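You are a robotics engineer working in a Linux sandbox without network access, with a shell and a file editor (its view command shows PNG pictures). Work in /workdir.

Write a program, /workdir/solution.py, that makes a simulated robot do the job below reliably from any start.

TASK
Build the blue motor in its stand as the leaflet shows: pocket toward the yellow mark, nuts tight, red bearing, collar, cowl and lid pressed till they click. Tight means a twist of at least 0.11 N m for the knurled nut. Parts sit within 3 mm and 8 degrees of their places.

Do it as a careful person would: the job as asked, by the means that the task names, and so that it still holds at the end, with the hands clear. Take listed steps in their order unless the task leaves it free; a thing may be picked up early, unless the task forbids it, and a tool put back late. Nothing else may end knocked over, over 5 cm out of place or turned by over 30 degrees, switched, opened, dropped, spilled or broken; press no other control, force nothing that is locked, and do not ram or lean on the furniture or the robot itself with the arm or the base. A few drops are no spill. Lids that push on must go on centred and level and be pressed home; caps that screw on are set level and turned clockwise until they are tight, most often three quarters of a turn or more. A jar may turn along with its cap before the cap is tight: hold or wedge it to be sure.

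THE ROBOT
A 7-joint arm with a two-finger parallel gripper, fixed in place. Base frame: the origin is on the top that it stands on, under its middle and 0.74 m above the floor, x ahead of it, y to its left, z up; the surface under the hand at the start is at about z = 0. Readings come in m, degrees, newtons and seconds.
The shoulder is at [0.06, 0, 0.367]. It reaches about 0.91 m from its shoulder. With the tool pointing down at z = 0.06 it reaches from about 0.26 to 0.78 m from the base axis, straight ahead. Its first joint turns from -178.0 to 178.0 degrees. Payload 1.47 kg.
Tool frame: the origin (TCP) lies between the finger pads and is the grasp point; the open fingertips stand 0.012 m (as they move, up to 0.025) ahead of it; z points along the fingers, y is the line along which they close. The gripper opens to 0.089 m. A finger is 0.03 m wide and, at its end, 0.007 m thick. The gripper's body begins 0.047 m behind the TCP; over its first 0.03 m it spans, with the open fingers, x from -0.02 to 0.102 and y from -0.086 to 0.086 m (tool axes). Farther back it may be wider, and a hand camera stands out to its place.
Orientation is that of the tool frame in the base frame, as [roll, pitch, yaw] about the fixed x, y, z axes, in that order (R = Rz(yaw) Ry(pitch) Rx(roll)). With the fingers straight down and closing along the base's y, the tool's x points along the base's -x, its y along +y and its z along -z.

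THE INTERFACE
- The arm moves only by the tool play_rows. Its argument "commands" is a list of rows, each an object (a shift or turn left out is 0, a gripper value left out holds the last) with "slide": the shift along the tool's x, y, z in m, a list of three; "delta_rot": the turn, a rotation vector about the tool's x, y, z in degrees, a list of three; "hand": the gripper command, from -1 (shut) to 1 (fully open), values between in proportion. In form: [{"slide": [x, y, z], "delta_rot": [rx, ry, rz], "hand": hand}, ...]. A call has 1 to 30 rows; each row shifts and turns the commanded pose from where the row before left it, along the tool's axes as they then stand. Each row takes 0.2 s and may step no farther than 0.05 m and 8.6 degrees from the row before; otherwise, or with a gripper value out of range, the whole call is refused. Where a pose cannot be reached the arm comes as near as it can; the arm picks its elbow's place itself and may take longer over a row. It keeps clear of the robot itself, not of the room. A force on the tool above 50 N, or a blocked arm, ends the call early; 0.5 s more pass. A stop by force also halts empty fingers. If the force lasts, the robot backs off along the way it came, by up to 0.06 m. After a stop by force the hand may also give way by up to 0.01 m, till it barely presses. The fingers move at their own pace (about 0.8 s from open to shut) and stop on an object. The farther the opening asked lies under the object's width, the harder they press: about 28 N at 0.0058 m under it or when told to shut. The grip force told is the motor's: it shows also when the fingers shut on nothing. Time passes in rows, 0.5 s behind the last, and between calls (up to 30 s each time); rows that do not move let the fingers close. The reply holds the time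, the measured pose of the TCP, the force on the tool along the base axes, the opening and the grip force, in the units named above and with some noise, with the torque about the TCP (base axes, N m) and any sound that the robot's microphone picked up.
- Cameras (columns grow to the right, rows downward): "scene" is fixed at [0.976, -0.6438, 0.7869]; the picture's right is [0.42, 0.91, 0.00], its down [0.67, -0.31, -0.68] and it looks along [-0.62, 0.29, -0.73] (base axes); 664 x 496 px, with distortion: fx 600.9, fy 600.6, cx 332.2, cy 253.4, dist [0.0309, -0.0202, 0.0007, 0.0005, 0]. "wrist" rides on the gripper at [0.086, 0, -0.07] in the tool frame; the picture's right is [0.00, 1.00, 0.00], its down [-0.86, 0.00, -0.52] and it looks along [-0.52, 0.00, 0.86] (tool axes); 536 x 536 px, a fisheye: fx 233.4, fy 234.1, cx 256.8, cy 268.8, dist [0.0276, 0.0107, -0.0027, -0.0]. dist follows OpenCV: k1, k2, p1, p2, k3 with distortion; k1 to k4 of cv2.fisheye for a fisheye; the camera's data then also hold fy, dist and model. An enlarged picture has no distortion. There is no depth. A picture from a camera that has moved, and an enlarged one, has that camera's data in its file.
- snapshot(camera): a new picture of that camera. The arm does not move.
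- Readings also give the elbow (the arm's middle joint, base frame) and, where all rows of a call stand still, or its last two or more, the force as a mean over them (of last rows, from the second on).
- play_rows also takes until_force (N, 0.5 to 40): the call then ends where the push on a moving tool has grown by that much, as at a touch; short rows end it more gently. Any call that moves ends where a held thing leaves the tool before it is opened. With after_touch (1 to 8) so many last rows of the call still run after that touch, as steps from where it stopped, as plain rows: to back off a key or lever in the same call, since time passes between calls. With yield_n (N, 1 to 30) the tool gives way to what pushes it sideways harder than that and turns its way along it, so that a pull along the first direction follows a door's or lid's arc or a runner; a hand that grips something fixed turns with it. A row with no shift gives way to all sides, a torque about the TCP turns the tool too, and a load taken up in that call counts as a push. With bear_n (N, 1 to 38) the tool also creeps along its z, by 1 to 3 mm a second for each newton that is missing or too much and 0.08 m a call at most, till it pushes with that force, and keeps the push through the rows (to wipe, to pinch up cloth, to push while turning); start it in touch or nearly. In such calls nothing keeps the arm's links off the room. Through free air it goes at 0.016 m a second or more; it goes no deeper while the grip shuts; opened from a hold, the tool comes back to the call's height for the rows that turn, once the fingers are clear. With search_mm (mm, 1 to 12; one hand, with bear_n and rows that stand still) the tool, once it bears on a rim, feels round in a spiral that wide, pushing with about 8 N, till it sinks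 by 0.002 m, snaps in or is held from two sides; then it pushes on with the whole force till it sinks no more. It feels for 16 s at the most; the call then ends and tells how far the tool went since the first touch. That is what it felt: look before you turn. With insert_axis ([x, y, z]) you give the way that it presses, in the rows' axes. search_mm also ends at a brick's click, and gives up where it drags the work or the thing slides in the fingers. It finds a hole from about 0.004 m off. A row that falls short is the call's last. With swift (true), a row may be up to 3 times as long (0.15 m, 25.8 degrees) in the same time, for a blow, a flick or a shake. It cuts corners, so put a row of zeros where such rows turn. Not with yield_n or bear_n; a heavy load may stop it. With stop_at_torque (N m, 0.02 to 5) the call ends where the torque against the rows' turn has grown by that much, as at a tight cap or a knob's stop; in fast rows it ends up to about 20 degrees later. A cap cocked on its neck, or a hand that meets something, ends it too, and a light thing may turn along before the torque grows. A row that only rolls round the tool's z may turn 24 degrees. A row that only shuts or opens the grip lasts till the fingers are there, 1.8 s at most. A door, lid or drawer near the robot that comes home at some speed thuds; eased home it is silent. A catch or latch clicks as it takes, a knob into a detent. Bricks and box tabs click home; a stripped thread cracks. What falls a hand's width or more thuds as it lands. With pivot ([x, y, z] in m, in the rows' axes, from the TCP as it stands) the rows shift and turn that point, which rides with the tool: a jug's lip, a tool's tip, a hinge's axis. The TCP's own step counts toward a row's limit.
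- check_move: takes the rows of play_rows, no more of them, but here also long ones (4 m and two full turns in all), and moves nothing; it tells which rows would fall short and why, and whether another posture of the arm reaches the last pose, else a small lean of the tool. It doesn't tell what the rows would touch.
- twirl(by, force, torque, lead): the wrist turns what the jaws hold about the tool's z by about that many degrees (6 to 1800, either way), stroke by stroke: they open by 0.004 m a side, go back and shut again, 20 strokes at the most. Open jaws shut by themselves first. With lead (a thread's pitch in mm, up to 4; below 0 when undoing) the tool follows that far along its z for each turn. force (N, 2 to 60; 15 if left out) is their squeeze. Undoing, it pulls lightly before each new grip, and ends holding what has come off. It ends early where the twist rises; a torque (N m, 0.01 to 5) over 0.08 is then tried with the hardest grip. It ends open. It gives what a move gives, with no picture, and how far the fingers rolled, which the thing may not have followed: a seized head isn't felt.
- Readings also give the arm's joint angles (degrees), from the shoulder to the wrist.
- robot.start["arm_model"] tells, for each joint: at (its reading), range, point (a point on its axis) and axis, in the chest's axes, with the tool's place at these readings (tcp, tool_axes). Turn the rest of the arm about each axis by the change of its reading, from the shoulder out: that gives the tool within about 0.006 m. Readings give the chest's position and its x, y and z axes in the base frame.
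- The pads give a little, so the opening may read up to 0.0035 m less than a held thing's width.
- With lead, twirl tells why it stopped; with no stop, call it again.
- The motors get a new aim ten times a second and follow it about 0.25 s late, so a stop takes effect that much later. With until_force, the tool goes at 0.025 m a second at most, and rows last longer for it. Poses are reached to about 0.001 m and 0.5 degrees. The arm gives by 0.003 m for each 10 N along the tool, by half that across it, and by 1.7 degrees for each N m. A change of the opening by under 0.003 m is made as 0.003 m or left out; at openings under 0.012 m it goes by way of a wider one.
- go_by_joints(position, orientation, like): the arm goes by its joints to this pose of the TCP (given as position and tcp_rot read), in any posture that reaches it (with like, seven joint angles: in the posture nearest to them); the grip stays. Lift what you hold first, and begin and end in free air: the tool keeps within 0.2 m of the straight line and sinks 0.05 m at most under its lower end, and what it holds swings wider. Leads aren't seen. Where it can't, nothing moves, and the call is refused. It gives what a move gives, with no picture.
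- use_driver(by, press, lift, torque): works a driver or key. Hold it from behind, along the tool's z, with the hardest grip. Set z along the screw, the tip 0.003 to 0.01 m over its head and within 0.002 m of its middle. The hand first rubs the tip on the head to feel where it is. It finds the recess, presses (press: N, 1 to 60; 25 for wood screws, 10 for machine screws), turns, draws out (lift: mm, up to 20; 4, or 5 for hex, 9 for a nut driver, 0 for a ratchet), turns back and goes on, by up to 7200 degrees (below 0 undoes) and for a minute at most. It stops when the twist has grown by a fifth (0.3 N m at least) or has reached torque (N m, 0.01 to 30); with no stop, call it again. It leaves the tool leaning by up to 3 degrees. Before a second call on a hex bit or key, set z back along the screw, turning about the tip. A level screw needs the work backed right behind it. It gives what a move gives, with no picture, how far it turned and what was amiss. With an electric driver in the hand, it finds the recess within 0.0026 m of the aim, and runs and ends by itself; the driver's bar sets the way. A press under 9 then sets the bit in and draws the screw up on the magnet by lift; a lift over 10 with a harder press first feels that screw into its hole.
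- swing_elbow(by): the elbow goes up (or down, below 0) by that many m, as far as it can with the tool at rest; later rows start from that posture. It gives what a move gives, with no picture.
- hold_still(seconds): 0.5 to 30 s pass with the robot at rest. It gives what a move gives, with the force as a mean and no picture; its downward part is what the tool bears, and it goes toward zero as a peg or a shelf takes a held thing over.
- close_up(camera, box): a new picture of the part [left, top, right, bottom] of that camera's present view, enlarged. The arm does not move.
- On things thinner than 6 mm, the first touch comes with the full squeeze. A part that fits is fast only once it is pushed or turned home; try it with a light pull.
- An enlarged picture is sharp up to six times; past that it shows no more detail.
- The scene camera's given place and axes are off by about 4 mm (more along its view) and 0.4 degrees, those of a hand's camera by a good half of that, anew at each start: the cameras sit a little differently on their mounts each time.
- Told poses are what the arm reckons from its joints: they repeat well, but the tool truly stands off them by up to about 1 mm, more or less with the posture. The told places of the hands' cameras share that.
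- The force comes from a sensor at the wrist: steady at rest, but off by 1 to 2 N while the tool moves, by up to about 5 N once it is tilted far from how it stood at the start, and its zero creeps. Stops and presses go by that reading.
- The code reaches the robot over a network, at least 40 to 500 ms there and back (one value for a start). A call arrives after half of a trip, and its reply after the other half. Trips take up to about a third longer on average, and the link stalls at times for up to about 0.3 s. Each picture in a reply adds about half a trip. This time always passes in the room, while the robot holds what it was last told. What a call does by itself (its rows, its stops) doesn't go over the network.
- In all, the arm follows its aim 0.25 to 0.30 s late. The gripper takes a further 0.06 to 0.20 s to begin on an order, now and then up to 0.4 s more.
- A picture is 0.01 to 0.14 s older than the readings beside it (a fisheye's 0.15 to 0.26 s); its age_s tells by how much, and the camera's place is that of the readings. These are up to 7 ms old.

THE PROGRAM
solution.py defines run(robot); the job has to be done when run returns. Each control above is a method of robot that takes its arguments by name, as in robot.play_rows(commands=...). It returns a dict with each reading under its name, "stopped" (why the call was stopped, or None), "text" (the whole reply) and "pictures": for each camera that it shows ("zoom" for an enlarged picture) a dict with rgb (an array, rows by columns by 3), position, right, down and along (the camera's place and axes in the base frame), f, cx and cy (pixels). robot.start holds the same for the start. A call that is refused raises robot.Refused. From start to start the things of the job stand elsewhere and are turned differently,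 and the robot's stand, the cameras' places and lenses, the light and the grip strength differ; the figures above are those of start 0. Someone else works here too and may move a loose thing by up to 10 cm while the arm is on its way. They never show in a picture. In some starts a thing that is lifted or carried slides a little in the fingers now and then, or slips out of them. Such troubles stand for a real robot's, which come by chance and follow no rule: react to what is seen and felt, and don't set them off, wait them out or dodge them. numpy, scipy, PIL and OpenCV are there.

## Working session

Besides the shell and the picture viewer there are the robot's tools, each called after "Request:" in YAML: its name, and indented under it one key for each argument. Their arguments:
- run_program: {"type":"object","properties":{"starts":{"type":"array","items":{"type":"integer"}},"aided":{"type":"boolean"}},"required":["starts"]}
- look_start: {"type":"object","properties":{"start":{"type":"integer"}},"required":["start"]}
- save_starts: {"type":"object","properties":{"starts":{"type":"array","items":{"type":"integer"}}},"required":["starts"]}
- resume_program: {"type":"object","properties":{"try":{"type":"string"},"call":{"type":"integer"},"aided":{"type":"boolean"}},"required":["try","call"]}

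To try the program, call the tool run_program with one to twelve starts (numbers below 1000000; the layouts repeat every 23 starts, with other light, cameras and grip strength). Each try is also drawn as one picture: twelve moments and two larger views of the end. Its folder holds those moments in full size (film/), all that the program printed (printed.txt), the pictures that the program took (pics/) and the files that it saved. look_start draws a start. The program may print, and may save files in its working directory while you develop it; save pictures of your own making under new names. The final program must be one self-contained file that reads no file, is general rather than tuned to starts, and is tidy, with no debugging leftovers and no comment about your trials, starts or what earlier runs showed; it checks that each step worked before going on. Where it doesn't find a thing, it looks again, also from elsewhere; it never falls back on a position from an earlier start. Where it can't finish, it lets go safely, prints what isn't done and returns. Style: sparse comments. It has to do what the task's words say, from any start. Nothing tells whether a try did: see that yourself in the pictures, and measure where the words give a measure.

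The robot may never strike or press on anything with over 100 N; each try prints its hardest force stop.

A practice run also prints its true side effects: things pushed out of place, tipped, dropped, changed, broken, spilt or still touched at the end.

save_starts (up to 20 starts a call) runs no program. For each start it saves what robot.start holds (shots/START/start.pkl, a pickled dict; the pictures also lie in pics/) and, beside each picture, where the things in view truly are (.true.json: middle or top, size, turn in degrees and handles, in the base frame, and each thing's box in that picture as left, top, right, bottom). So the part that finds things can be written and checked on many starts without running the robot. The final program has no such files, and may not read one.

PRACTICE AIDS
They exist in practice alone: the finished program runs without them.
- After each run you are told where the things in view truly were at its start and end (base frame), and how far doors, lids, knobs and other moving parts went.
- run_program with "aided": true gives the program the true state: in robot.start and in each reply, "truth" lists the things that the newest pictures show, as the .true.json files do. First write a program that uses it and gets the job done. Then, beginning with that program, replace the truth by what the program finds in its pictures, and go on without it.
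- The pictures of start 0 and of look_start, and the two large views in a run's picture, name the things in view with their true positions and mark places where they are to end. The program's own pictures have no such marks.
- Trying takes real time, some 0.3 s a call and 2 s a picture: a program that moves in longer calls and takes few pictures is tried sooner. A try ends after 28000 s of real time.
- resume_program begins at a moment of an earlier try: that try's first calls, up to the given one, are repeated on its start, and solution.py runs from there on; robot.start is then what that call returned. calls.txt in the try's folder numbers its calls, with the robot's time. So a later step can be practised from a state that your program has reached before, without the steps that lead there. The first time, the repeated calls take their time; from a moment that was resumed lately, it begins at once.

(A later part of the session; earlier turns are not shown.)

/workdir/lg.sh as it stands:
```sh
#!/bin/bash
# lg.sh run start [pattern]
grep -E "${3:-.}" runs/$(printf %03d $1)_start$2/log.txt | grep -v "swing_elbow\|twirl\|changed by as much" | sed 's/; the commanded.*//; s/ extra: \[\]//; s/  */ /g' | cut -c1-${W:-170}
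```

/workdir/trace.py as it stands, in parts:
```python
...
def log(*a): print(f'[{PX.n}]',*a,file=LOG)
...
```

```bash
cd /workdir && cat src/f_eye.py src/g_grasp.py src/h_find.py; cat trace.py
```

```text
class Eye:
    """The wrist camera. Its told pose is off by mount, which rides with the hand, and by bias, which does not."""

    def __init__(self, arm):
        self.arm = arm
        self.lens = arm.robot.start["pictures"]["wrist"]
        self.place = arm.axes.T @ (self.lens["position"] - arm.p)
        self.axes = arm.axes.T @ camera_axes(self.lens)
        self.gain = colour_gain(self.lens["rgb"])
        self.mount, self.bias = np.zeros((2, 2, 3))

    def view(self, picture):
        return View(picture, self.gain, self.mount @ self.arm.axes.T - self.bias)

    def wide(self):
        return self.view(self.arm.robot.snapshot(camera="wrist")["pictures"]["wrist"])

    def off_hand(self):
        """The shift and the turn from where the hand carries the camera to its told pose."""
        arm, picture = self.arm, self.wide().picture
        twist = Rotation.from_matrix(camera_axes(picture) @ (arm.axes @ self.axes).T)
        return np.array([picture["position"] - arm.p - arm.axes @ self.place, twist.as_rotvec()])

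    def local(self, points):
        return ((points - self.arm.p) @ self.arm.axes - self.place) @ self.axes

    def enlarged(self, middle, half):
        u, v = np.clip(middle, half, self.lens["rgb"].shape[0] - 1 - half)
        reply = self.arm.robot.close_up(camera="wrist", box=[u - half, v - half, u + half, v + half])
        return self.view(reply["pictures"]["zoom"])

    def look(self, edges, spare):
        """An enlarged picture of these edges and what lies within spare of them."""
        q = self.local(edges[:, :3])
        uv = project(self.lens, q)
        half = np.ptp(uv, axis=0).max() / 2 + self.lens["f"] * spare / np.linalg.norm(q, axis=1).mean()
        return self.enlarged((uv.min(0) + uv.max(0)) / 2, np.clip(half, 45, 130))

    def sweep(self, middle, half_x, half_y, yaw):
        """A sharp picture of this part of the bench, put together from enlargements."""
        uv = project(self.lens, self.local(Grid(middle, half_x, half_y, 0.01, yaw).points(0.01))).reshape(-1, 2)
        low, high = uv.min(0), uv.max(0)
        counts = np.ceil((high - low) / 125).astype(int)
        half = max(45, ((high - low) / counts).max() / 2 + 3)
        tiles = [low + (np.array(k) + 0.5) * (high - low) / counts for k in np.ndindex(*counts)]
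        tiles = [tile for tile in tiles if (np.abs(uv - tile) < half).all(1).sum() > 12]
        views = sorted((self.enlarged(tile, half) for tile in tiles), key=lambda view: view.picture["f"])
        return stitched([self.wide(), *views], Grid(middle, half_x + 0.06, half_y + 0.06, 0.5 * MM, yaw))

    def above(self, point, heading, z):
        """The pose that has the camera straight over point."""
        return Pose(at_height(point - self.place[0] * toward(heading), z), heading)


def stand_candidates(view, grid):
    r, g, b = np.moveaxis(view.plan(grid, 0.04) + 1, -1, 0)
    wood = (r > 1.13 * g) & (r < 1.7 * g) & (g > 1.2 * b) & (g < 2.1 * b) & (r > 90)
    hole, block, beyond = (grid.ring_mean(wood, *radii) for radii in ((0, 0.008), (0.015, 0.038), (0.062, 0.075)))
    return grid.peaks(block - beyond - 0.5 * hole, 0.2, 0.07, 3)


def mark_yaw(view, middle):
    """The turn of the stand, whose -y side bears the yellow mark, and how much of the mark shows."""
    def yellow(yaw):
        r, g, b = np.moveaxis(view.plan(Grid(middle - 0.055 * toward(yaw + 90), 0.025, 0.008, MM, yaw), 0.004), -1, 0)
        return ((g > 0.8 * r) & (g > 1.7 * b) & (r > 130)).mean()

    share, yaw = max((yellow(yaw), yaw) for yaw in range(-180, 180, 2))
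    return yaw, share


def calibrate(shots, stand):
    """The stand's place and the camera's mount and bias, from views of it with the hand's axes and Eye.off_hand."""
    views, hands, offs = zip(*shots)
    terms = np.vstack([np.hstack([hand, np.eye(3)[:, :2]]) for hand in hands])
    bias = np.linalg.lstsq(terms, np.hstack(offs).T, rcond=None)[0][3:].T @ np.eye(2, 3)
    seen = [fit_place([view], best_place(view, stand, 12 * MM, MM, (-3, 0, 3))) for view in views]
    spots = [view.project(part.edges[::5, :3]) for view, part in zip(views, seen)]

    def scene(x):
        for view, hand in zip(views, hands):
            view.correct(x[3:].reshape(2, 3) * MM @ hand.T - bias)
        edges = Part(STAND, at_height(x * MM, 0), x[2]).edges
        return [(view, edges) for view in views]

    def misses(x):
        return np.ravel([view.project(edges[::5, :3]) - uv for (view, edges), uv in zip(scene(x), spots)])

    start = np.r_[stand.p[:2] / MM, stand.yaw, np.zeros(6)]
    rough = least_squares(lambda x: np.r_[misses(x), 6 * x[3:]], start, loss="soft_l1", f_scale=3).x
    x, quality = fit_edges(scene, rough, (2.5, 1.5, 0.8, 0.5))
    return Part(STAND, at_height(x * MM, 0), x[2], quality), x[3:].reshape(2, 3) * MM, bias
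TRAVEL = 0.19
MAX_ROLL = 125
LEAFLET_SLOPE, LEAFLET_HALF = 1.54, 0.212


@cache
def hand_points(width, opening):
    """Points of the hand in the tool frame, with the room that the fingers sweep as they shut."""
    tip, inner, outer = tip_reach(width) / MM, width / 2 / MM, opening / 2 / MM
    boxes = [(-15.5, 15.5, inner, outer + 7, tip - 12, tip, 3.5),
             (-15.5, 15.5, inner, outer + 7, tip - 42, tip - 12, 7),
             (-8, 8, outer, outer + 13, tip - 40, tip - 9, 6), (-15, 15, outer, outer + 19, tip - 55, tip - 38, 8),
             (-10, 10, outer, outer + 33, -45, -30, 8), (-10, 10, 0, min(outer + 54, 89), -85, -42, 10),
             (-24, 34, 0, 54, -70, -45, 8), (-39, 39, 0, 54, -140, -70, 18), (-60, -33, 0, 19, -122, -83, 10),
             (34, 76, 0, 25, -80, -57, 12), (74, 114, 0, 18, -104, -66, 10)]
    half = np.array([point for *box, step in boxes for point in product(
        *(np.linspace(a, b, int((b - a) / step) + 2) for a, b in zip(box[::2], box[1::2])))])
    return np.vstack([half, half * [1, -1, 1]]) * MM


def wrist(pose):
    """The end of the tool's axis and the sixth joint, which sits beside it on the shoulder's side."""
    z = pose.axes[:, 2]
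    end = pose.p - WRIST * z
    out = toward(azimuth(pose.p)) if apart(end, SHOULDER) < 0.4 else end - SHOULDER
    out = out - (out @ z) * z
    return end, end - 0.076 * out / np.linalg.norm(out)


def stretch(pose):
    return np.linalg.norm(wrist(pose)[1] - SHOULDER)


def reachable(pose, nearest=0.14, farthest=0.637):
    joint = wrist(pose)[1]
    return abs(pose.roll) <= MAX_ROLL and stretch(pose) < farthest and apart(joint, SHOULDER) > nearest \
        and (joint - SHOULDER) @ toward(azimuth(pose.p)) > 0.1 and (pose.tilt < 35 or apart(pose.p, SHOULDER) > 0.4)


def solid_distance(solids, points):
    reach = np.hypot(solids[:, 3], solids[:, 4]) + solids[:, 5] + 0.08
    low, high = solids[:, :2] - reach[:, None], solids[:, :2] + reach[:, None]
    s = solids[((high > points[:, :2].min(0)) & (low < points[:, :2].max(0))).all(1)]
    dx, dy = points[:, None, 0] - s[:, 0], points[:, None, 1] - s[:, 1]
    cos, sin = np.cos(np.radians(s[:, 2])), np.sin(np.radians(s[:, 2]))
    x, y = np.abs(dx * cos + dy * sin) - s[:, 3], np.abs(dy * cos - dx * sin) - s[:, 4]
    aside = np.hypot(np.maximum(x, 0), np.maximum(y, 0)) - s[:, 5]
    return np.hypot(np.maximum(aside, 0), np.maximum(points[:, None, 2] - s[:, 6], 0)).min(1, initial=0.08)


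@dataclass
class Room:
    """What stands on the bench: upright solids, and the leaflet, which rises behind its foot."""
    solids: np.ndarray
    leaflet: np.ndarray
    leaflet_yaw: float

    def plus(self, parts):
        return Room(np.vstack([self.solids, *(part.solids for part in parts)]), self.leaflet, self.leaflet_yaw)

    def distance(self, points):
        x, y, z = ((points - self.leaflet) @ turn("z", self.leaflet_yaw)).T
        leaflet = np.maximum((z - LEAFLET_SLOPE * y) / np.hypot(1, LEAFLET_SLOPE), np.abs(x) - LEAFLET_HALF - 0.005)
        return np.minimum(solid_distance(self.solids, points), leaflet)

    def ground(self, p):
        """The place under p on the bench top or the stand's plate."""
        return at_height(p, PLATE if self.distance(at_height(p, MM)[None])[0] <= 0 else 0.0)

    def clearance(self, pose, width, opening, load=np.zeros((0, 3))):
        hand = np.vstack([hand_points(width, opening), load]) @ pose.axes.T + pose.p
        if hand[:, 2].min() < 0:
            return 0.0
        end, joint = wrist(pose)
        links = np.vstack([np.linspace(pose.p - 0.16 * pose.axes[:, 2], end, 5),
                           np.linspace(joint, 0.6 * joint + 0.4 * SHOULDER, 8)])
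        links = links[links[:, 2] < 0.22]
        return min(self.distance(hand).min(), self.distance(links).min() - 0.055 if len(links) else 1.0)


@dataclass
class Grasp:
    pose: Pose
    width: float
    opening: float
    cost: float

    def following(self, part, moved):
        """The pose of this grasp on a part once that has moved."""
        spin = moved.yaw - part.yaw
        return Pose(moved.p + turn("z", spin) @ (self.pose.p - part.p), self.pose.heading + spin, self.pose.tilt)


def grasp_pose(p, width, tips, heading, tilt, offset):
    """The pose that has the axis at p cross the pads offset from their middle, 4 mm behind their ends."""
    axes = Pose(p, heading, tilt).axes
    tip = tip_reach(width)
    crossing = axes @ [offset, 0, tip - 4 * MM]
    lowest = min((axes @ [x, 0, tip])[2] for x in (-15.5 * MM, 15.5 * MM))
    return Pose(at_height(p - crossing, p[2] + tips - lowest), heading, tilt)


def lying_choices(part, plain):
    """The fingers shut across a fallen part. Plain is a slant from which the hand can give it a quarter turn."""
    kind, az = part.kind, azimuth(part.p)
    slants = [(0, 0, 60), (1.5, 0, 52), (3, 0, 45), (3, 180, -30)] if plain else \
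        [(abs(tilt) / 10, spin, tilt) for spin in (0, 180) for tilt in (-30, -15, 0, 15, 30, 45, 60)]
    yaws, choices = [part.yaw] if kind.period else az + np.arange(-180, 180, 30), []
    for yaw, (cost, spin, tilt), gap in product(yaws, slants, (0.013, 0.007)):
        heading, slant = yaw + spin, np.radians(tilt)
        room = max(MM, kind.height / 2 - kind.tips - 4 * MM * np.cos(slant))
        offset = -np.sign(tilt) * np.clip(15.5 * MM - room / max(abs(np.sin(slant)), 0.1), 0, 11 * MM)
        cost += abs(wrap(heading - az)) / 60 + (gap < 0.01)
        choices.append((cost, kind.tips, heading, tilt, offset, kind.width + gap))
    return sorted(choices)


def grasp_choices(part, plain):
    """Costs and figures of the ways to grip a part. A plain grasp is upright and centred, fit for assembly."""
    kind, az = part.kind, azimuth(part.p)
    if kind.upright:
        return lying_choices(part, plain)
    if kind.period and (plain or kind is not STATOR):
        headings = [part.yaw + kind.across + k * kind.period for k in range(int(360 / kind.period))]
    else:
        headings = [az + k for k in range(-120, 121, 10)]
    holds = [(0, kind.tips, heading, kind.width) for heading in headings]
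    leans = [(0, 0.0)]
    if not plain:
        low = kind.height < 0.02
        if kind is SHIELD:
            holds += [(abs(skew) / 4, kind.tips, heading + skew, kind.width + abs(skew) * 0.75 * MM)
                      for heading in headings for skew in (-20, -10, 10, 20)]
            leans += [(tilt, offset * MM) for tilt in (38, 45, 52) for offset in (12, 24)]
        elif low:
            holds = [(cost, tips, heading, kind.width)
                     for cost, tips in ((0, MM), (2, kind.height - 5 * MM)) for heading in headings]
        if low and kind.width < 0.035:
            leans += [(0, offset * MM) for offset in (-12, -9, -5, 5, 9, 12)]
        leans += [(tilt, -np.sign(tilt) * min(abs(tilt) / 2, 11 if low else 5) * MM)
                  for tilt in (-30, -22, -15, -8, 10, 20, 30, 38, 45, 52, 60)]
    return sorted((cost + abs(wrap(heading - az)) / 60 + abs(tilt) / 10 + abs(offset) / 0.004 + (gap < 0.01),
                   tips, heading, tilt, offset, min(span + gap, JAW_SPAN))
                  for cost, tips, heading, span in holds for tilt, offset in leans for gap in (0.013, 0.007)
                  if not (tilt and cost == 2))


def plan_grasp(part, room, plain, suits=lambda heading: True, margin=1.5 * MM):
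    """The cheapest grasp, or None. Tight room costs more, as do a folded or stretched arm and a repeated miss."""
    best, width = Grasp(None, 0, 0, np.inf), part.kind.width
    for cost, tips, heading, tilt, offset, opening in grasp_choices(part, plain):
        if cost > best.cost:
            break
        pose = grasp_pose(part.p, width, tips, heading, tilt, offset)
        if suits(heading) and reachable(pose, 0.14, 0.637 if plain else 0.645) and reachable(pose.shifted(0.16 * UP)):
            clearance = room.clearance(pose, width, opening)
            cost += max(0.0, 8 * MM - clearance) / MM + 4 * ramp(apart(wrist(pose)[1], SHOULDER), 0.19, 0.14)
            cost += 8 * ramp(stretch(pose), 0.636, 0.645)
            cost += sum(price for miss, price in part.misses
                        if abs(wrap(miss.heading - heading)) < 15 and (price < np.inf or abs(miss.tilt - tilt) < 5))
            if clearance >= margin and cost < min(best.cost, 50):
                best = Grasp(pose, width, opening, cost)
    return best if best.pose else None
# What each part looks like from above: colour, height, inner and outer radius (mm), and whether the colour is there.
LOOKS = {
    DRIVE: [("white", 12, 16, 25, 1), ("white", 9, 28, 31, 1), ("white", 4, 0, 6, 0), ("white", 9, 48, 54, 0)],
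    RED_BEARING: [("red", 8, 7.8, 10, 1), ("red", 8, 0, 5, 0), ("red", 8, 12.5, 16, 0)],
    STATOR: [("orange", 44, 20, 24, 1), ("blue", 50, 28.5, 31, 1), ("orange", 44, 0, 12, 0)],
    ROTOR: [("white", 78, 5, 14, 1), ("white", 78, 17, 21, 0), ("bench", 50, 0, 15, 0)],
    SPACER: [("brass", 7, 5, 6.8, 1), ("brass", 7, 0, 2.5, 0), ("brass", 7, 3, 3.8, 0), ("brass", 7, 9, 12, 0)],
    GREEN_BEARING: [("green", 7, 6.8, 8.1, 1), ("green", 7, 0, 4, 0), ("green", 7, 10, 14, 0),
                    ("white", 7, 9.4, 10.4, 1)],
    SHIELD: [("white", 13, 7, 31, 1), ("white", 17, 0, 4, 0), ("white", 17, 5.5, 7, 1), ("white", 11, 48, 54, 0)],
    NUT: [("brass", 14, 4.5, 6.8, 1), ("brass", 14, 3.3, 4.2, 1), ("brass", 14, 0, 2, 0), ("brass", 14, 9, 12, 0)],
    FAN: [("white", 8, 5, 15, 1), ("white", 2, 17, 21, 1), ("white", 12, 0, 2.5, 0), ("white", 2, 26, 30, 0)],
    COLLAR: [("amber", 8, 4.2, 6.8, 1), ("brass", 8, 0, 2, 0), ("orange", 8, 10, 13, 0)],
    COWL: [("blue", 36, 0, 6, 1), ("blue", 36, 24.5, 27, 1), ("blue", 4, 25, 28, 1), ("blue", 20, 42, 48, 0)],
    CAPACITOR: [("brass", 44, 0, 2.5, 1), ("brass", 44, 3, 9.5, 1), ("yellow", 41, 9, 10.5, 1), ("bench", 4, 8, 12, 0),
                ("yellow", 24, 30, 36, 0)],
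    LID: [("grey", 18, 0, 12.5, 1), ("grey", 18, 18, 22, 0)],
    LYING_ROTOR: [("bench", 16, 0, 15, 0), ("bench", 16, 25, 32, 1), ("blue", 16, 0, 15, 0), ("wood", 16, 0, 15, 0)],
    LYING_NUT: [("golden", 8, 0, 2.5, 1), ("golden", 8, 2.5, 6, 1), ("golden", 8, 13, 16, 0)],
    LYING_SPACER: [("golden", 8, 0, 3, 1), ("golden", 8, 10, 13, 0)],
    LYING_COLLAR: [("amber", 8, 0, 3, 1), ("amber", 8, 10, 13, 0)],
    LYING_CAPACITOR: [("golden", 12, 0, 9, 1), ("bench", 12, 0, 9, 0), ("golden", 12, 27, 32, 0)],
    LYING_FAN: [("white", 38, 0, 4, 1), ("bench", 22, 14, 20, 1), ("white", 22, 27, 31, 0)],
    LYING_LID: [("grey", 24, 0, 7, 1), ("grey", 15, 20, 24, 0)],
    REST: [("wood", 48, 10, 28, 1), ("bench", 8, 0, 38, 0), ("wood", 8, 60, 68, 0)],
}


def colours(rgb):
    """How much each pixel is of each colour. Glare bleaches brass and shifts orange toward yellow."""
    hue, saturation, value = np.moveaxis(cv2.cvtColor(rgb, cv2.COLOR_RGB2HSV), -1, 0)

    def tint(middle, spread):
        return ramp(np.abs(wrap(hue - middle)), spread + 5, spread)

    reddish = ramp(hue + 20 * np.minimum(saturation, 0.65), 53, 50) * tint(30, 16)
    bench = tint(144, 35) * ramp(saturation, 0.06, 0.11) * ramp(saturation, 0.42, 0.34)
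    yellow = tint(52, 18) * ramp(value, 130, 160) * (1 - 0.55 * reddish)
    orange = reddish * ramp(saturation, 0.2, 0.3) * ramp(value, 70, 110)
    white = ramp(saturation, 0.22, 0.14) * ramp(value, 135, 160) * (1 - bench)
    return {"red": tint(0, 12) * ramp(saturation, 0.15, 0.3),
            "orange": orange,
            "amber": np.maximum(orange, 0.35 * yellow * ramp(saturation, 0.2, 0.3)),
            "golden": np.maximum(tint(48, 16) * ramp(saturation, 0.2, 0.3), 0.7 * white),
            "brass": np.maximum(yellow, white),
            "yellow": yellow * ramp(saturation, 0.1, 0.2),
            "wood": tint(33, 10) * ramp(saturation, 0.2, 0.3) * ramp(value, 70, 100),
            "green": tint(142, 14) * ramp(saturation, 0.2, 0.3) * ramp(value, 125, 150),
            "blue": tint(214, 12) * ramp(saturation, 0.22, 0.34),
            "grey": ramp(saturation, 0.12, 0.07) * ramp(value, 175, 155) * ramp(value, 45, 60),
            "white": white, "bench": bench}


def likeness(view, grid, kinds):
    """For each kind, how well its look fits at each cell of the grid."""
    shares = colours(view.rgb)
    pixels = cache(lambda z: np.clip(view.project(grid.points(z * MM)), -9, 1e4).astype(np.float32))
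    plan = cache(lambda colour, z: cv2.remap(shares[colour].astype(np.float32), pixels(z), None, cv2.INTER_LINEAR))
    scores = {}
    for kind in kinds:
        scores[kind] = view.holds(pixels(LOOKS[kind][0][1]), 8).astype(np.float32)
        for colour, z, inner, outer, there in LOOKS[kind]:
            share = grid.ring_mean(plan(colour, z), inner * MM, outer * MM)
            scores[kind] *= share if there else 1 - share
    return scores


def sight(view, kind, p, dropped):
    """The part of this kind that fits best near p; sure is the quality of the fit."""
    if kind.upright and kind.period:
        rough = best_place(view, Part(kind, p), 0.006, 1.5 * MM, np.arange(0, 360, 5))
        turned = (best_place(view, replace(rough, yaw=rough.yaw + a), 3 * MM, 0.75 * MM, range(-4, 5))
                  for a in range(0, 360, 90))
        return max((fit_place([view], part) for part in turned), key=lambda part: part.sure)
    dropped, kind = dropped or kind.upright, kind.family
    turns = np.arange(0, 360 if kind is STATOR else 90, 3)
    rough = best_place(view, Part(kind, p), 0.003 + 0.1 * (kind.radius + kind.height), 1.5 * MM, turns[::3])
    flat = fit_place([view], best_place(view, rough, 1.5 * MM, 0.75 * MM, turns - turns[-1] / 2))
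    if dropped and kind in UPTURNED:
        over = fit_place([view], best_place(view, Part(UPTURNED[kind], flat.p), 4 * MM, 0.5 * MM))
        if over.sure > 0.85:
            return over
    return fit_leaning(view, flat) if dropped and flat.sure < 0.7 and kind is not ROTOR else flat


def in_line(view, part, room):
    """Whether the line of sight to a part meets something in the room, before or behind it."""
    ray = part.p + LOOKS[part.kind][0][1] * MM * UP - view.origin
    line = view.origin + ray * (part.p[2] + np.arange(1, 150, 2)[:, None] * MM - view.origin[2]) / ray[2]
    return room.distance(line).min() <= 0


def spot_parts(view, grid, kinds, fixed, built, fallen):
    """The parts that stand in this view. A weak match in line with a better one, or with the motor, doesn't count."""
    found = []
    for kind, score in likeness(view, grid, kinds).items():
        count = 10 if kind is NUT or kind.upright else 4
        for like, xy in grid.peaks(score, 0.12, max(0.012, 0.7 * kind.radius), count):
            if fixed.distance(fixed.ground(xy)[None] + MM * UP)[0] > 0:
                part = sight(view, kind, fixed.ground(xy), kind in fallen and like > 0.25)
                sure = part.sure * np.sqrt(like) * (0.8 if part.lean else 1)
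                found.append(replace(part, kind=kind, sure=sure, dropped=kind.family in fallen))
    kept = []
    for part in sorted(found, key=lambda part: -part.sure):
        room = fixed.plus(built + kept)
        foot = part.p + MM * UP + circle(0.0 if part.dropped else 0.3 * part.kind.width / MM, 0, ANY, count=8)[:, :3]
        if part.sure > 0.3 and room.distance(foot).min() > 0 and (part.sure > 0.5 or not in_line(view, part, room)):
            kept.append(part)
    return kept


def find_leaflet(view, stand, yaw):
    """The middle of the leaflet's foot, its turn, and how much of the foot shows."""
    def foot(yaw):
        grid = Grid(middle, 0.32, 0.07, 2 * MM, yaw)
        shares = colours(view.plan(grid, 0.0))
        step = np.roll(shares["white"], -1, 0) * np.roll(shares["bench"], 2, 0) * np.roll(shares["bench"], 5, 0)
        score = cv2.blur(np.float32(step), (round(2 * LEAFLET_HALF / grid.cell), 1), borderType=cv2.BORDER_CONSTANT)
        return *grid.peaks(score, -1, 0.1, 1)[0], yaw

    middle = stand + 0.23 * toward(yaw + 90)
    share, xy, yaw = max((foot(a) for a in yaw + np.arange(-14, 14.1, 0.5)), key=lambda fit: fit[0])
    return at_height(xy, 0), yaw, share


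# ---- development tracing (not part of the final program)
import pickle,time,traceback
np.set_printoptions(precision=1,suppress=True,linewidth=200)
TR={'drive end shield':DRIVE,'blue motor stator':STATOR,'cage rotor':ROTOR,'bearing spacer':SPACER,'green sealed bearing':GREEN_BEARING,'fan end shield':SHIELD,'cooling fan':FAN,'little yellow capacitor':CAPACITOR,'red sealed bearing':RED_BEARING,'knurled nut':NUT,'fan collar':COLLAR,'blue fan cowl':COWL,'pocket lid':LID}
LOG=open('log.txt','w',buffering=1)
def log(*a): print(f'[{PX.n}]',*a,file=LOG)
class Proxy:
    def __init__(s,r): s.r=r; s.n=0; s.start=r.start; s.Refused=r.Refused; s.last=r.start; s.truth=[]
    def __getattr__(s,k):
        f=getattr(s.r,k)
        def g(**a):
            s.n+=1; s.last=r=f(**a)
            if r.get('truth') and k in('close_up','snapshot'): s.truth=r['truth']
            if k in('twirl',) or (r.get('stopped') or 'heard' in r['text'] or 'short' in r['text'] or 'out of reach' in r['text']): log('   *',k,{x:y for x,y in a.items() if x!='commands'},extra(r))
            return r
        return g
def extra(r):
    return ' | '.join(l for l in r['text'].split('\n') if not l.startswith(('time','position','tcp_rot','ft_force','moment','grip_','joint','elbow','chest','truth')))[:300]
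def rel(p): return (np.array(p)-JOB.stand)@turn('z',JOB.yaw)*1000 if hasattr(JOB,'stand') else np.array(p)*1000
def tru(kind,p):
    T=[t for t in PX.truth if TR.get(t['name']) in (kind,kind.upright or kind)]
    if not T: return ''
    t=min(T,key=lambda t:apart(t['centre'],p)); return f"TRUE {rel(t['centre'])} z{t['foot_top_z']} tilt{t['tilt']} yaw{t['yaw']}"
def hook(cls,name,after):
    f=getattr(cls,name)
    def g(s,*a,**k):
        r=f(s,*a,**k); after(s,r,*a,**k); return r
    setattr(cls,name,g)
def where(): return ('foot',rel(JOB.foot)) if JOB.held else ('tips',rel(JOB.arm.tips))
hook(Bench,'survey',lambda s,r:log('survey',s.stand*1000,'%.1f'%s.yaw,'mount',s.eye.mount.ravel()*1000,s.eye.bias.ravel()*1000,'gain',s.eye.gain.round(2).tolist(),' '.join('%s:%.2f'%(p.kind.name[:5],p.sure) for p in s.loose)) or pickle.dump((s.stand,s.yaw,(s.eye.mount,s.eye.bias),s.eye.gain,s.fixed.leaflet,s.fixed.leaflet_yaw),open('cal.pkl','wb')))
hook(Bench,'sweep',lambda s,r,m,*a:log('sweep',rel(m)))
hook(Bench,'measure',lambda s,r,p:log('measure' if r else 'measure MISS',p.kind.name+(' UPTURNED' if p.kind in ON_ITS_SIDE else ' LYING %.0f'%p.yaw*bool(p.kind.upright))+(' LEAN %.0f'%np.hypot(*p.lean) if p.lean else ''),rel(p.p),'%.2f'%p.sure,tru(p.kind,p.p),'extra:',[(x.kind.name[:5],round(float(x.sure),2),rel(x.p).round()[:2].tolist()) for x in s.loose if x.sure and s.wanted(x.kind) and x not in s.known(x.kind)]))
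hook(Bench,'lift',lambda s,r,p,g,v=None:log('lift' if r else 'lift FAIL',p.kind.name,rel(p.p),'cost %.1f tilt %d'%(g.cost,g.pose.tilt),'roll %.0f w %.1f'%(g.pose.roll,s.arm.opening*1000),s.held and s.held.foot*1000,'' if r else str(p.misses[-1][1])+tru(p.kind,p.p)))
hook(Bench,'set_down',lambda s,r,*a,**k:log('set_down',rel(s.loose[-1].p)))
hook(Arm,'bear',lambda s,r,f,t,**k:log('  bear',f,*k,*where(),'w %.1f'%(s.opening*1000),r.get('mean force','')))
hook(Arm,'twirl',lambda s,r,**k:log('  screw',rel(s.tips),r.get('fingers rolled'),r['stopped']))
hook(Job,'in_hand',lambda s,r:log('  in hand',s.held.kind.name[:5],'d',r[0]*1000,'q %.2f'%r[1],rel(s.foot),'w %.1f'%(s.arm.opening*1000),tru(s.held.kind,s.foot)))
hook(Job,'locate',lambda s,r,k,p,b:log('  locate',k.name,rel(r[0].p),'yaw %.1f q %.2f'%(wrap(r[0].yaw-s.yaw),r[0].sure),tru(k,p)))
hook(Job,'finish',lambda s,r,k:log('DONE' if k in s.built else 'NOT THERE',k.kind.name,'t %.0f'%s.arm.reply['time'],'shaft',rel(s.shaft) if hasattr(s,'shaft') else ''))
_so=Bench.start_over
def so(s,t):
    if t is None: return
    k=s.held and s.held.kind; p=s.held and s.foot
    log('TROUBLE',repr(t),k and k.name,s.held and rel(p)); _so(s,t); log('after',k and tru(k,p))
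Bench.start_over=so
_init=Job.__init__
def init(s,robot):
    global JOB
    JOB=s; _init(s,robot)
Job.__init__=init
_run=run
def run(robot):
    global PX
    PX=Proxy(robot); t=time.time(); c=time.process_time()
    try: _run(PX)
    except Exception: traceback.print_exc(file=LOG); print(traceback.format_exc()[-400:])
    print('built',len(JOB.built),'calls',PX.n,'real %.0f cpu %.0f'%(time.time()-t,time.process_time()-c))
_build=Job.build
def build(s):
    try: _build(s)
    except Exception: traceback.print_exc(file=LOG); raise
Job.build=build
hook(Bench,'detour',lambda s,r,g,room:log('  via',rel(s.arm.p)[:2],rel(r.p)[:2],rel(g.p)[:2]))
JL=open('joints.txt','w',buffering=1)
_note=Arm.note
def note(s,r,**k):
    p=np.array(r['position']); P=Pose.of(p,Rotation.from_euler("xyz",r["tcp_rot"],degrees=True).as_matrix()); az=azimuth(p)
    print(PX.n,'r %.2f az %.0f z %.2f roll %.0f tilt %.0f'%(apart(p,SHOULDER),az,p[2],P.roll,P.tilt),np.round(r['joint angles']).astype(int).tolist(),'out %.2f'%np.cross(toward(az),np.array(r['elbow'])-SHOULDER)[2],'wall %.3f'%(rel(np.array(r['elbow']))[1]/1000 if 'JOB' in globals() and hasattr(JOB,'stand') else 0),file=JL)
    return _note(s,r,**k)
Arm.note=note
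hook(Arm,'go_by_joints',lambda s,r,g:log('go_by_joints',np.round(s.reply['joint angles'])))
```

```bash
cd /workdir && cat src/b_view.py src/c_edges.py; for s in 625 632; do echo == $s; W=150 ./lg.sh 58 $s "TROUBLE|NOT THERE|locate cap|locate lid|locate pocket|after|DONE cap|DONE lid"; done
```

```text
BENCH_GREEN = np.array([101.0, 122.0, 109.0])


def colour_gain(rgb):
    """Gain that gives the bench top, the greenest large thing in a picture, its reference colour."""
    px = cv2.blur(rgb, (5, 5)).reshape(-1, 3).astype(float)
    px = px[px.min(1) > 20]
    greenness = np.log(px) @ [-1, 2, -1]
    r, g, b = (px * BENCH_GREEN / np.median(px[np.abs(greenness - np.percentile(greenness, 92)) < 0.1], axis=0)).T
    return BENCH_GREEN / np.median(px[(g > 1.07 * r) & (g > b) & (g > 40) & (g < 1.9 * r) & (g < 1.6 * b)], axis=0)


def balanced(rgb, gain):
    """The picture with its colour cast taken out; overexposed white stays white."""
    burnt = ramp(rgb.astype(np.float32), 215, 250)
    brightest = (rgb * gain).max(-1, keepdims=True)
    return np.minimum(rgb * (gain + burnt * (gain.max() - gain)), brightest).astype(np.float32)


def camera_axes(picture):
    return np.array([picture[k] for k in ("right", "down", "along")], float).T


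class View:
    """A picture with its camera. error holds the shift and the turn from the camera's told pose to its true one."""

    def __init__(self, picture, gain, error=np.zeros((2, 3))):
        self.picture = picture
        self.rgb = balanced(picture["rgb"], gain)
        self.correct(error)

    def correct(self, error):
        self.origin = self.picture["position"] + error[0]
        self.axes = Rotation.from_rotvec(error[1]).as_matrix() @ camera_axes(self.picture)

    def project(self, points):
        return project(self.picture, (np.asarray(points) - self.origin) @ self.axes)

    def sample(self, uv):
        uv = np.clip(uv, -10, 1e4).astype(np.float32)
        return cv2.remap(self.rgb, uv[..., 0], uv[..., 1], cv2.INTER_LINEAR)

    def holds(self, uv, border=2):
        h, w = self.rgb.shape[:2]
        u, v = uv[..., 0], uv[..., 1]
        return (u > border) & (u < w - 1 - border) & (v > border) & (v < h - 1 - border)

    def plan(self, grid, z):
        """The picture as seen from straight above, true for things at height z."""
        return self.sample(self.project(grid.points(z)))


def project(lens, q):
    x, y, z = np.moveaxis(q, -1, 0)
    if lens.get("model") == "fisheye":
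        r = np.hypot(x, y) + 1e-12
        t = np.arctan2(r, z)
        t = t * np.polyval([*lens["dist"][::-1], 1], t * t)
        x, y = x / r * t, y / r * t
    else:
        x, y = x / np.maximum(z, 1e-3), y / np.maximum(z, 1e-3)
        if lens.get("model") == "radial":
            k1, k2, _, _, k3 = lens["dist"]
            grow = np.polyval([k3, k2, k1, 1], np.minimum(x * x + y * y, 1.0))
            x, y = x * grow, y * grow
    return np.stack([lens["f"] * x + lens["cx"], lens.get("fy", lens["f"]) * y + lens["cy"]], -1)


class Grid:
    """A level raster round a middle, turned by yaw."""

    def __init__(self, middle, half_x, half_y, cell, yaw=0.0):
        self.cell = cell
        x, y = np.meshgrid(*(np.arange(-round(h / cell), round(h / cell) + 1) * cell for h in (half_x, half_y)))
        self.xy = np.stack([x, y], -1) @ turn("z", yaw)[:2, :2].T + np.asarray(middle)[:2]

    def points(self, z):
        return np.dstack([self.xy, np.full(self.xy.shape[:2], z)])

    def ring_mean(self, image, inner, outer):
        n = int(outer / self.cell + 1)
        r = np.hypot(*np.mgrid[-n:n + 1, -n:n + 1]) * self.cell
        kernel = np.clip((outer - r) / self.cell + 0.5, 0, 1)
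        if inner > 0:
            kernel *= np.clip((r - inner) / self.cell + 0.5, 0, 1)
        return cv2.filter2D(image.astype(np.float32), -1, np.float32(kernel / kernel.sum()))

    def peaks(self, score, floor, spacing, count=8):
        score, found = score.copy(), []
        while len(found) < count and score.max() > floor:
            i = np.unravel_index(score.argmax(), score.shape)
            found.append((float(score[i]), self.xy[i].copy()))
            score[np.linalg.norm(self.xy - self.xy[i], axis=-1) < spacing] = -np.inf
        return found


def stitched(views, grid):
    """Views from one place as one picture that looks straight down; later ones cover earlier ones."""
    points = grid.points(0.0)
    rgb = np.zeros(points.shape, np.float32)
    for view in views:
        uv = view.project(points)
        rgb = np.where(view.holds(uv)[..., None], view.sample(uv), rgb)
    origin = views[0].origin
    right, down = (points[0, 1] - points[0, 0]) / grid.cell, (points[1, 0] - points[0, 0]) / grid.cell
    cx, cy = (origin - points[0, 0]) @ np.array([right, down]).T / grid.cell
    picture = dict(rgb=rgb, position=origin, right=right, down=down, along=-UP, f=origin[2] / grid.cell, cx=cx, cy=cy)
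    return View(picture, np.ones(3))
# How the colour inside an edge differs from that outside; ANY takes each kind of change.
ANY = (0.0, 0.0, 0.0)
LIGHT, DARK = (0.58, 0.58, 0.58), (-0.58, -0.58, -0.58)
RED, GREEN, BLUE = (0.82, -0.41, -0.41), (-0.82, 0.41, -0.41), (-0.71, 0.0, 0.71)
YELLOW, BRASS, WARM = (0.6, 0.45, -0.66), (0.75, 0.6, -0.2), (0.9, 0.3, -0.3)
NOT_GREEN = (1.6, -1.5, 0.0)


def less(tone):
    return tuple(-c for c in tone)


def circle(r, z, tone, x=0.0, y=0.0, count=60):
    """Edges are rows of place, outward direction and tone."""
    out = np.array([toward(a) for a in np.linspace(0, 360, count, endpoint=False)])
    return np.hstack([(r * out + [x, y, z]) * MM, out, np.tile(tone, (len(out), 1))])


def side(x, y0, y1, z, tone, turns=(0, 90, 180, 270)):
    y = np.linspace(y0, y1, int(abs(y1 - y0) / 2) + 2)
    return np.array([[*turn("z", a) @ [x * MM, v * MM, z * MM], *toward(a), *tone] for a in turns for v in y])


def corners(offset):
    return [(offset, offset), (-offset, offset), (-offset, -offset), (offset, -offset)]


def placed(edges, p, axes):
    return np.hstack([edges[:, :3] @ axes.T + p, edges[:, 3:6] @ axes.T, edges[:, 6:]])


def contrast(change, tone):
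    signed = (change * tone).sum(-1)
    return np.where(np.any(tone != 0, -1), signed, np.linalg.norm(change, axis=-1))


def edge_strength(view, edges, gap=0.5 * MM):
    inner, outer = (view.project(edges[..., :3] + s * gap * edges[..., 3:6]) for s in (-1, 1))
    change = contrast(view.sample(inner) - view.sample(outer), edges[..., 6:])
    return (np.tanh(change / 30) * view.holds(inner)).mean(-1)


def find_edges(view, edges, reach):
    """For each edge point: the picture's edge next to it, its normal per mm, and whether there is one."""
    p, out = edges[:, :3], edges[:, 3:6]
    uv = view.project(p)
    along = view.project(p + MM * np.cross(UP, out)) - uv
    along /= np.linalg.norm(along, axis=1, keepdims=True) + 1e-9
    normal = along[:, ::-1] * [1, -1]
    per_mm = ((view.project(p + MM * out) - uv) * normal).sum(1, keepdims=True)
    normal *= np.sign(per_mm)
    per_mm = np.abs(per_mm) + 1e-9
    half = max(2.5, reach / MM * np.median(per_mm))
    s = np.arange(-int(2 * half) - 6, int(2 * half) + 7) / 2
    lines = uv[:, None] + s[:, None] * normal[:, None]
    profile = sum(view.sample(lines + k * along[:, None]) for k in (-2, 0, 2)) / 3
    profile = cv2.GaussianBlur(profile, (7, 1), 1.5)
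    change = contrast(profile[:, :-4] - profile[:, 4:], edges[:, None, 6:])
    s = s[2:-2]
    crest = (change[:, 1:-1] >= change[:, :-2]) & (change[:, 1:-1] > change[:, 2:]) & (np.abs(s[1:-1]) <= half)
    merit = crest * np.sqrt(np.maximum(change[:, 1:-1], 0)) * np.exp(-0.5 * (s[1:-1] / half) ** 2)
    i, rows = merit.argmax(1) + 1, np.arange(len(p))
    a, b, c = change[rows, i - 1], change[rows, i], change[rows, i + 1]
    offset = s[i] + 0.25 * (a - c) / np.minimum(a - 2 * b + c, -1e-6)
    good = (merit.max(1) > 0) & (b > 5) & view.holds(uv, half + 3)
    return uv + offset[:, None] * normal, normal / per_mm, good


def fit_edges(scene, start, reaches=(1.5, 0.8, 0.5), prior=None):
    """Moves the numbers that scene() turns into (view, edges) pairs till the edges lie on the pictures'.

    Gives the numbers and the share of edge points that were found in place.
    """
    x = np.array(start, float)
    for reach in reaches:
        found = [find_edges(view, edges, reach * MM) for view, edges in scene(x)]

        def misses(x):
            return np.concatenate([(((view.project(edges[:, :3]) - uv) * normal).sum(1))[good]
                                   for (view, edges), (uv, normal, good) in zip(scene(x), found)])

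        if len(misses(x)) < 8:
            return x, 0.0
        held = (lambda x: (x - start) * prior) if prior is not None else (lambda x: [])
        x = least_squares(lambda x: np.r_[misses(x), held(x)], x, loss="cauchy", f_scale=0.2 * reach,
                          x_scale="jac", max_nfev=15).x
    return x, float((np.abs(misses(x)) < 0.35).sum() / sum(len(good) for _, _, good in found))
== 625
[86] TROUBLE test drop at seat drive end shield 4 mm over entry
[121] TROUBLE test drop at seat red bearing 46 mm over entry
[172] TROUBLE test drop at seat stator 3 mm over entry
[187] locate pocket [ 1.2 -49.3 49. ] yaw 0.3 q 1.00 
[398] TROUBLE test drop at seat fan end shield 28 mm over entry
[411] locate pocket [ 1.7 -49.3 49. ] yaw -0.4 q 1.00 
[419] locate pocket [ 0.2 -49. 49. ] yaw -0.4 q 1.00 
[446] TROUBLE test drop at seat knurled nut 17 mm over entry
[749] TROUBLE test drop at seat collar 5 mm over entry
[811] locate pocket [ 0.2 -49. 49. ] yaw -0.4 q 1.00 
[835] TROUBLE test drop at seat capacitor 22 mm over entry
[844] locate capacitor [ -1.5 -48.9 53. ] yaw -0.4 q 0.27 TRUE [ -26.1 -137.7 11. ] z[-0.003, 0.025] tilt90 yaw21.0
[847] locate capacitor [ -1. -45. 53.] yaw -0.4 q 0.34 TRUE [ -26.1 -137.7 11. ] z[-0.003, 0.025] tilt90 yaw21.0
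[847] DONE capacitor t 2177 shaft [ 0.2 -0.2 0. ]
[885] locate lid [ -0.7 -48.8 83. ] yaw -0.4 q 1.00 TRUE [ -0.5 -50. 92. ] z[0.083, 0.101] tilt0 yaw133.0
[904] locate lid [ 0.5 -49.1 83. ] yaw -0.4 q 1.00 TRUE [ -0.5 -50. 92. ] z[0.083, 0.101] tilt0 yaw133.0
[904] DONE lid t 2296 shaft [ 0.2 -0.2 0. ]
== 632
[164] TROUBLE Slipped('test') drive end shield [-143.9 -72.1 155.4]
[174] after TRUE [-176.6 -82.7 40. ] z[0.0, 0.079] tilt0 yaw61.0
[288] locate pocket [ -1.1 -48.8 49. ] yaw -0.1 q 1.00 
[432] TROUBLE Slipped('a part slipped out of the fingers') fan end shield [166.4 -74.6 24.4]
[442] after TRUE [177.4 -71.4 9. ] z[0.0, 0.017] tilt0 yaw80.0
[477] locate pocket [ -0.3 -48.8 49. ] yaw -0.2 q 1.00 
[686] TROUBLE Slipped('a part slipped out of the fingers') knurled nut [-128.6 -86.2 25. ]
[696] after TRUE [-127.6 -78.6 8. ] z[-0.001, 0.017] tilt90 yaw104.0
[894] TROUBLE test drop at seat fan 12 mm over entry
[999] TROUBLE Slipped('test') cowl [ 142.4 -129. 113.7]
[1009] after TRUE [ 150.4 -138.4 18. ] z[0.0, 0.036] tilt0 yaw99.0
[1095] locate pocket [ -0.5 -48.8 49. ] yaw -0.2 q 1.00 
[1122] TROUBLE test drop at seat capacitor 24 mm over entry
[1131] locate capacitor [ -2.8 -47.4 53. ] yaw -0.2 q 0.33 TRUE [ 12.4 -138.5 11. ] z[-0.002, 0.024] tilt90 yaw-25.0
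[1131] DONE capacitor t 2235 shaft [ 0.3 -0.3 0. ]
[1184] locate lid [ -1.2 -48.3 83. ] yaw -0.2 q 1.00 TRUE [ -0.7 -48.5 92. ] z[0.083, 0.101] tilt0 yaw-132.0
[1184] DONE lid t 2316 shaft [ 0.3 -0.3 0. ]
```

```bash
cd /workdir && for s in 624 627 629 630 631; do echo == $s; W=150 ./lg.sh 58 $s "TROUBLE|NOT THERE|after|Error|Trouble|Refused|locate fan end|locate drive"; done
```

```text
== 624
[118] TROUBLE test drop at seat drive end shield 12 mm over entry
[121] TROUBLE Slipped('test') drive end shield [-7.7 -8.3 61.9]
[133] after TRUE [14.4 12.4 84. ] z[0.04, 0.128] tilt6 yaw-43.0
 raise Trouble(f"the {kind.name} was not found")
<run_path>.Trouble: the drive end shield was not found
== 627
[80] TROUBLE Slipped('test') spacer [-30.2 120.2 115.8]
[92] after TRUE [-38.6 101.7 4. ] z[0.0, 0.007] tilt0 yaw-56.0
[126] locate drive end shield [ 0.4 -0.7 40. ] yaw 0.0 q 1.00 TRUE [ 0.5 -0.7 80. ] z[0.04, 0.119] tilt0 yaw-135.0
[155] TROUBLE Slipped('test') red bearing [-207. -148.9 114.2]
[165] after TRUE [-209.2 -132. 4. ] z[0.0, 0.008] tilt0 yaw45.0
[375] TROUBLE test drop at seat stator 4 mm over entry
[421] TROUBLE test drop at seat rotor 45 mm over entry
[519] TROUBLE Slipped('a part slipped out of the fingers') fan end shield [142.5 -48. 152.8]
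[529] after TRUE [156.9 -52. 9. ] z[0.0, 0.017] tilt0 yaw-137.0
[553] TROUBLE test drop at seat fan end shield 22 mm over entry
[562] locate fan end shield [ 0. -1. 96.] yaw -6.0 q 0.19 TRUE [ 1.2 -1.4 125. ] z[0.116, 0.134] tilt0 yaw-133.0
[565] locate fan end shield [ 0.2 -5.5 96. ] yaw 2.6 q 0.34 TRUE [ 1.2 -1.4 125. ] z[0.116, 0.134] tilt0 yaw-133.0
[593] TROUBLE test drop at seat knurled nut 14 mm over entry
[675] NOT THERE knurled nut t 1261 shaft [ 0.2 -5.5 96. ]
[760] NOT THERE knurled nut t 1385 shaft [ 0.2 -5.5 96. ]
[811] NOT THERE knurled nut t 1468 shaft [ 0.2 -5.5 96. ]
 r=f(s,*a,**k); after(s,r,*a,**k); return r
Refused: row 2 steps farther than a row can; nothing moved
== 629
[82] TROUBLE Slipped('a part slipped out of the fingers') drive end shield [-60.2 -39.9 65. ]
[92] after TRUE [-145.1 -18.3 31. ] z[-0.003, 0.064] tilt93 yaw-130.0
 raise Trouble(f"the {kind.name} was not found")
<run_path>.Trouble: the drive end shield was not found
== 630
[171] locate drive end shield [ 0.5 0.1 40. ] yaw 0.2 q 1.00 TRUE [ 0.4 -0.2 80. ] z[0.04, 0.119] tilt0 yaw-180.0
[261] TROUBLE test drop at seat stator 39 mm over entry
[416] TROUBLE Slipped('test') fan end shield [ -60.5 -150.2 143.6]
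[426] after TRUE [ -65.8 -140.1 9. ] z[0.0, 0.017] tilt0 yaw47.0
[445] TROUBLE Slipped('a part slipped out of the fingers') fan end shield [ -67. -140.1 81.1]
[455] after TRUE [ -54.8 -143.1 9. ] z[0.0, 0.017] tilt0 yaw59.0
[484] locate fan end shield [-0.4 0.5 96. ] yaw 0.5 q 0.87 TRUE [ 0.4 0.8 105. ] z[0.096, 0.113] tilt0 yaw-180.0
[760] TROUBLE Slipped('a part slipped out of the fingers') fan [ 0.9 120. 132.5]
[770] after TRUE [ 3.5 119.8 6. ] z[0.0, 0.012] tilt0 yaw161.0
[825] TROUBLE Slipped('test') collar [ 48.4 -96.2 241.7]
[835] after TRUE [ 87.3 -88.3 4. ] z[0.0, 0.008] tilt180 yaw-142.0
[859] TROUBLE Slipped('test') collar [ 60.2 -119.5 214.3]
[869] after TRUE [ 82. -316.3 -736. ] z[-0.74, -0.732] tilt0 yaw110.0
[1165] TROUBLE Slipped('test') cowl [136. -60.5 114.6]
[1175] after TRUE [136.3 -61.3 18. ] z[0.0, 0.036] tilt0 yaw177.0
 raise Trouble(f"the {kind.name} could not be picked up")
<run_path>.Trouble: the collar could not be picked up
== 631
[133] locate drive end shield [ 0.5 0.3 40. ] yaw -0.0 q 1.00 TRUE [ 0.9 0.2 80. ] z[0.04, 0.119] tilt0 yaw135.0
[198] TROUBLE Slipped('a part slipped out of the fingers') stator [ -16.9 -113.5 135. ]
[209] after TRUE [ -52.7 -114.4 25. ] z[0.0, 0.05] tilt0 yaw-92.0
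[299] TROUBLE test drop at seat spacer 7 mm over entry
[399] TROUBLE Slipped('test') fan end shield [-21.2 126. 279.2]
[409] after TRUE [-3.3 89.3 10. ] z[-0.003, 0.023] tilt174 yaw-151.0
[503] TROUBLE Blocked('the fan end shield does not go into its place') fan end shield [ -2.2 -1.1 127.8]
[509] after TRUE [ 0.2 -0.5 162. ] z[0.153, 0.171] tilt179 yaw-135.0
[553] TROUBLE Blocked('the fan end shield does not go into its place') fan end shield [ -2.6 1. 129.1]
[559] after TRUE [ 0.9 0.2 162. ] z[0.153, 0.171] tilt179 yaw-135.0
[639] TROUBLE test drop at seat fan end shield 13 mm over entry
[649] locate fan end shield [ 1.8 1.4 96. ] yaw -0.3 q 0.43 TRUE [ -0.5 -1.2 113. ] z[0.104, 0.121] tilt180 yaw-135.0
[692] TROUBLE test drop at seat knurled nut 33 mm over entry
[766] NOT THERE knurled nut t 1620 shaft [-0. 0.7 0. ]
[793] TROUBLE test drop at seat knurled nut 26 mm over entry
[812] NOT THERE knurled nut t 1689 shaft [-0. 0.7 0. ]
 r=f(s,*a,**k); after(s,r,*a,**k); return r
 raise Trouble("a nut is not tight")
<run_path>.Trouble: a nut is not tight
```

```bash
cd /workdir && cat > lq.py <<'P'
import re,glob,sys,collections,numpy as np
Q=collections.defaultdict(list)
for f in sorted(glob.glob('runs/0[4-9][0-9]_start*/log.txt')):
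    n=int(f[5:8])
    if n<44: continue
    L=open(f).read().split('\n')
    for i,l in enumerate(L):
        m=re.match(r'\[(\d+)\]\s+locate (.*?) \[(.*?)\] yaw (\S+) q (\S+)(.*)',l)
        if m: Q[m[2]].append((float(m[5]),f[5:17],m[1],m[3],m[6][:70]))
for k,v in Q.items():
    q=np.array([x[0] for x in v]); print(k,len(q),'pct',np.percentile(q,[2,10,25,50]).round(2))
    for x in sorted(v)[:int(sys.argv[1])]:
        if x[0]<0.7: print('    ',*[re.sub(' +',' ',str(y)) for y in x])
P
python3 lq.py 9
```

```text
drive end shield 87 pct [0.16 0.69 1.   1.  ]
     0.15 052_start529 210  1.8 2.8 40.   TRUE [-105.9 0.5 148. ] z[0.108, 0.188] tilt0 yaw135.0
     0.15 052_start529 213  3.1 -2.6 40.   TRUE [-70.9 -0.4 148. ] z[0.108, 0.188] tilt1 yaw135.0
     0.16 052_start529 207  3.2 -1.8 40.   TRUE [-85.9 -0.4 147. ] z[0.108, 0.187] tilt0 yaw135.0
     0.17 052_start534 119  3.5 -2.9 40.   TRUE [-85.1 0.3 147. ] z[0.107, 0.187] tilt0 yaw45.0
     0.18 052_start534 122  2.1 -3.3 40.   TRUE [-105.1 0.3 147. ] z[0.107, 0.187] tilt0 yaw45.0
     0.18 052_start534 125  2.8 -3. 40.   TRUE [-70.1 -0.7 147. ] z[0.107, 0.186] tilt0 yaw45.0
     0.2 052_start515 167 -4.2 -1.1 40.   TRUE [-11.4 -11.7 86. ] z[0.046, 0.125] tilt0 yaw178.0
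     0.21 052_start515 170 -3.1 -0.7 40.   TRUE [-11.4 -11.7 86. ] z[0.046, 0.125] tilt0 yaw178.0
     0.23 052_start515 173  3.2 2.8 40.   TRUE [-11.4 -11.7 86. ] z[0.046, 0.125] tilt0 yaw178.0
red bearing 78 pct [0.98 0.99 1.   1.  ]
stator 78 pct [0.83 0.85 0.86 0.87]
     0.69 048_start408 270 -0.1 -0. 49.   TRUE [ -0.3 -16.3 74. ] z[0.049, 0.099] tilt180 yaw-138.0
pocket 245 pct [0.98 0.99 1.   1.  ]
     0.15 048_start408 276  -6.3 -52.1 49.   
     0.19 048_start408 273  -6.3 -48.5 49.   
     0.23 048_start408 279  -5.2 -49.3 49.   
rotor 76 pct [0.81 0.85 0.86 0.87]
spacer 75 pct [0.89 0.92 0.96 1.  ]
green bearing 75 pct [0.67 0.71 0.78 0.8 ]
     0.54 051_start513 367  0.1 0.2 97.   TRUE [-79.5 -0.4 155. ] z[0.141, 0.168] tilt46 yaw-42.0
     0.67 052_start544 352  0.9 0.4 97.   TRUE [ 0.2 -0.1 101. ] z[0.097, 0.104] tilt0 yaw2.0
     0.67 058_start626 384 -0.5 0.6 97.   TRUE [ -0.9 0. 101. ] z[0.097, 0.104] tilt0 yaw91.0
     0.68 047_start311 313  0.6 0.2 97.   TRUE [ 0.7 0.4 101. ] z[0.097, 0.104] tilt0 yaw-162.0
     0.69 047_start305 395 -0.1 0.1 97.   TRUE [ 0. 0.8 101. ] z[0.097, 0.104] tilt0 yaw53.0
     0.69 048_start406 387 -0.1 0.1 97.   TRUE [ -0.2 0.5 101. ] z[0.097, 0.104] tilt0 yaw12.0
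     0.69 051_start508 409  0.4 -0.4 97.   TRUE [ 0.1 0.2 101. ] z[0.097, 0.104] tilt0 yaw126.0
fan end shield 75 pct [0.38 0.89 0.9  0.91]
     0.19 058_start627 562  0. -1. 96.  TRUE [ 1.2 -1.4 125. ] z[0.116, 0.134] tilt0 yaw-133.0
     0.34 058_start627 565  0.2 -5.5 96.   TRUE [ 1.2 -1.4 125. ] z[0.116, 0.134] tilt0 yaw-133.0
     0.43 058_start631 649  1.8 1.4 96.   TRUE [ -0.5 -1.2 113. ] z[0.104, 0.121] tilt180 yaw-135.0
fan 63 pct [0.72 0.75 0.8  0.83]
     0.4 052_start523 902  0.1 2.5 114.7  TRUE [ 0.4 0.3 122. ] z[0.115, 0.128] tilt179 yaw119.0
collar 68 pct [0.66 0.68 0.7  0.93]
     0.65 055_start610 730  -0.1 0.3 127.   TRUE [ 1.2 -0.1 131. ] z[0.127, 0.135] tilt0 yaw148.0
     0.66 048_start405 780  0.4 0. 127.   TRUE [ 0.9 0.5 131. ] z[0.127, 0.135] tilt0 yaw-73.0
     0.66 051_start519 741  0.5 -0.5 127.   TRUE [ 0.5 0.5 131. ] z[0.127, 0.135] tilt0 yaw150.0
     0.66 052_start523 951  -0.4 0.2 127.   TRUE [ 0.4 0.3 131. ] z[0.127, 0.135] tilt0 yaw-33.0
     0.67 044_start207 647  -0.5 -0.2 127.   TRUE [ 0.1 0.1 131. ] z[0.127, 0.135] tilt0 yaw75.0
     0.67 058_start626 822  0. 0. 127.  TRUE [ 0.1 0. 131. ] z[0.127, 0.135] tilt0 yaw7.0
     0.68 044_start200 663  0.4 0.1 127.   TRUE [ -0.1 0. 131. ] z[0.127, 0.135] tilt0 yaw70.0
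     0.68 044_start204 693  0.3 -0.6 127.   TRUE [ 0.3 -0.9 131. ] z[0.127, 0.135] tilt0 yaw17.0
     0.68 051_start502 762  1. -0.1 127.   TRUE [ 0.1 0. 131. ] z[0.127, 0.135] tilt0 yaw71.0
cowl 61 pct [0.89 0.92 0.93 0.93]
capacitor 62 pct [0.33 0.93 0.99 1.  ]
     0.27 058_start625 844  -1.5 -48.9 53.   TRUE [ -26.1 -137.7 11. ] z[-0.003, 0.025] tilt90 yaw21.0
     0.33 058_start632 1131  -2.8 -47.4 53.   TRUE [ 12.4 -138.5 11. ] z[-0.002, 0.024] tilt90 yaw-25.0
     0.34 058_start625 847  -1. -45. 53.  TRUE [ -26.1 -137.7 11. ] z[-0.003, 0.025] tilt90 yaw21.0
lid 63 pct [0.98 0.99 0.99 1.  ]
```

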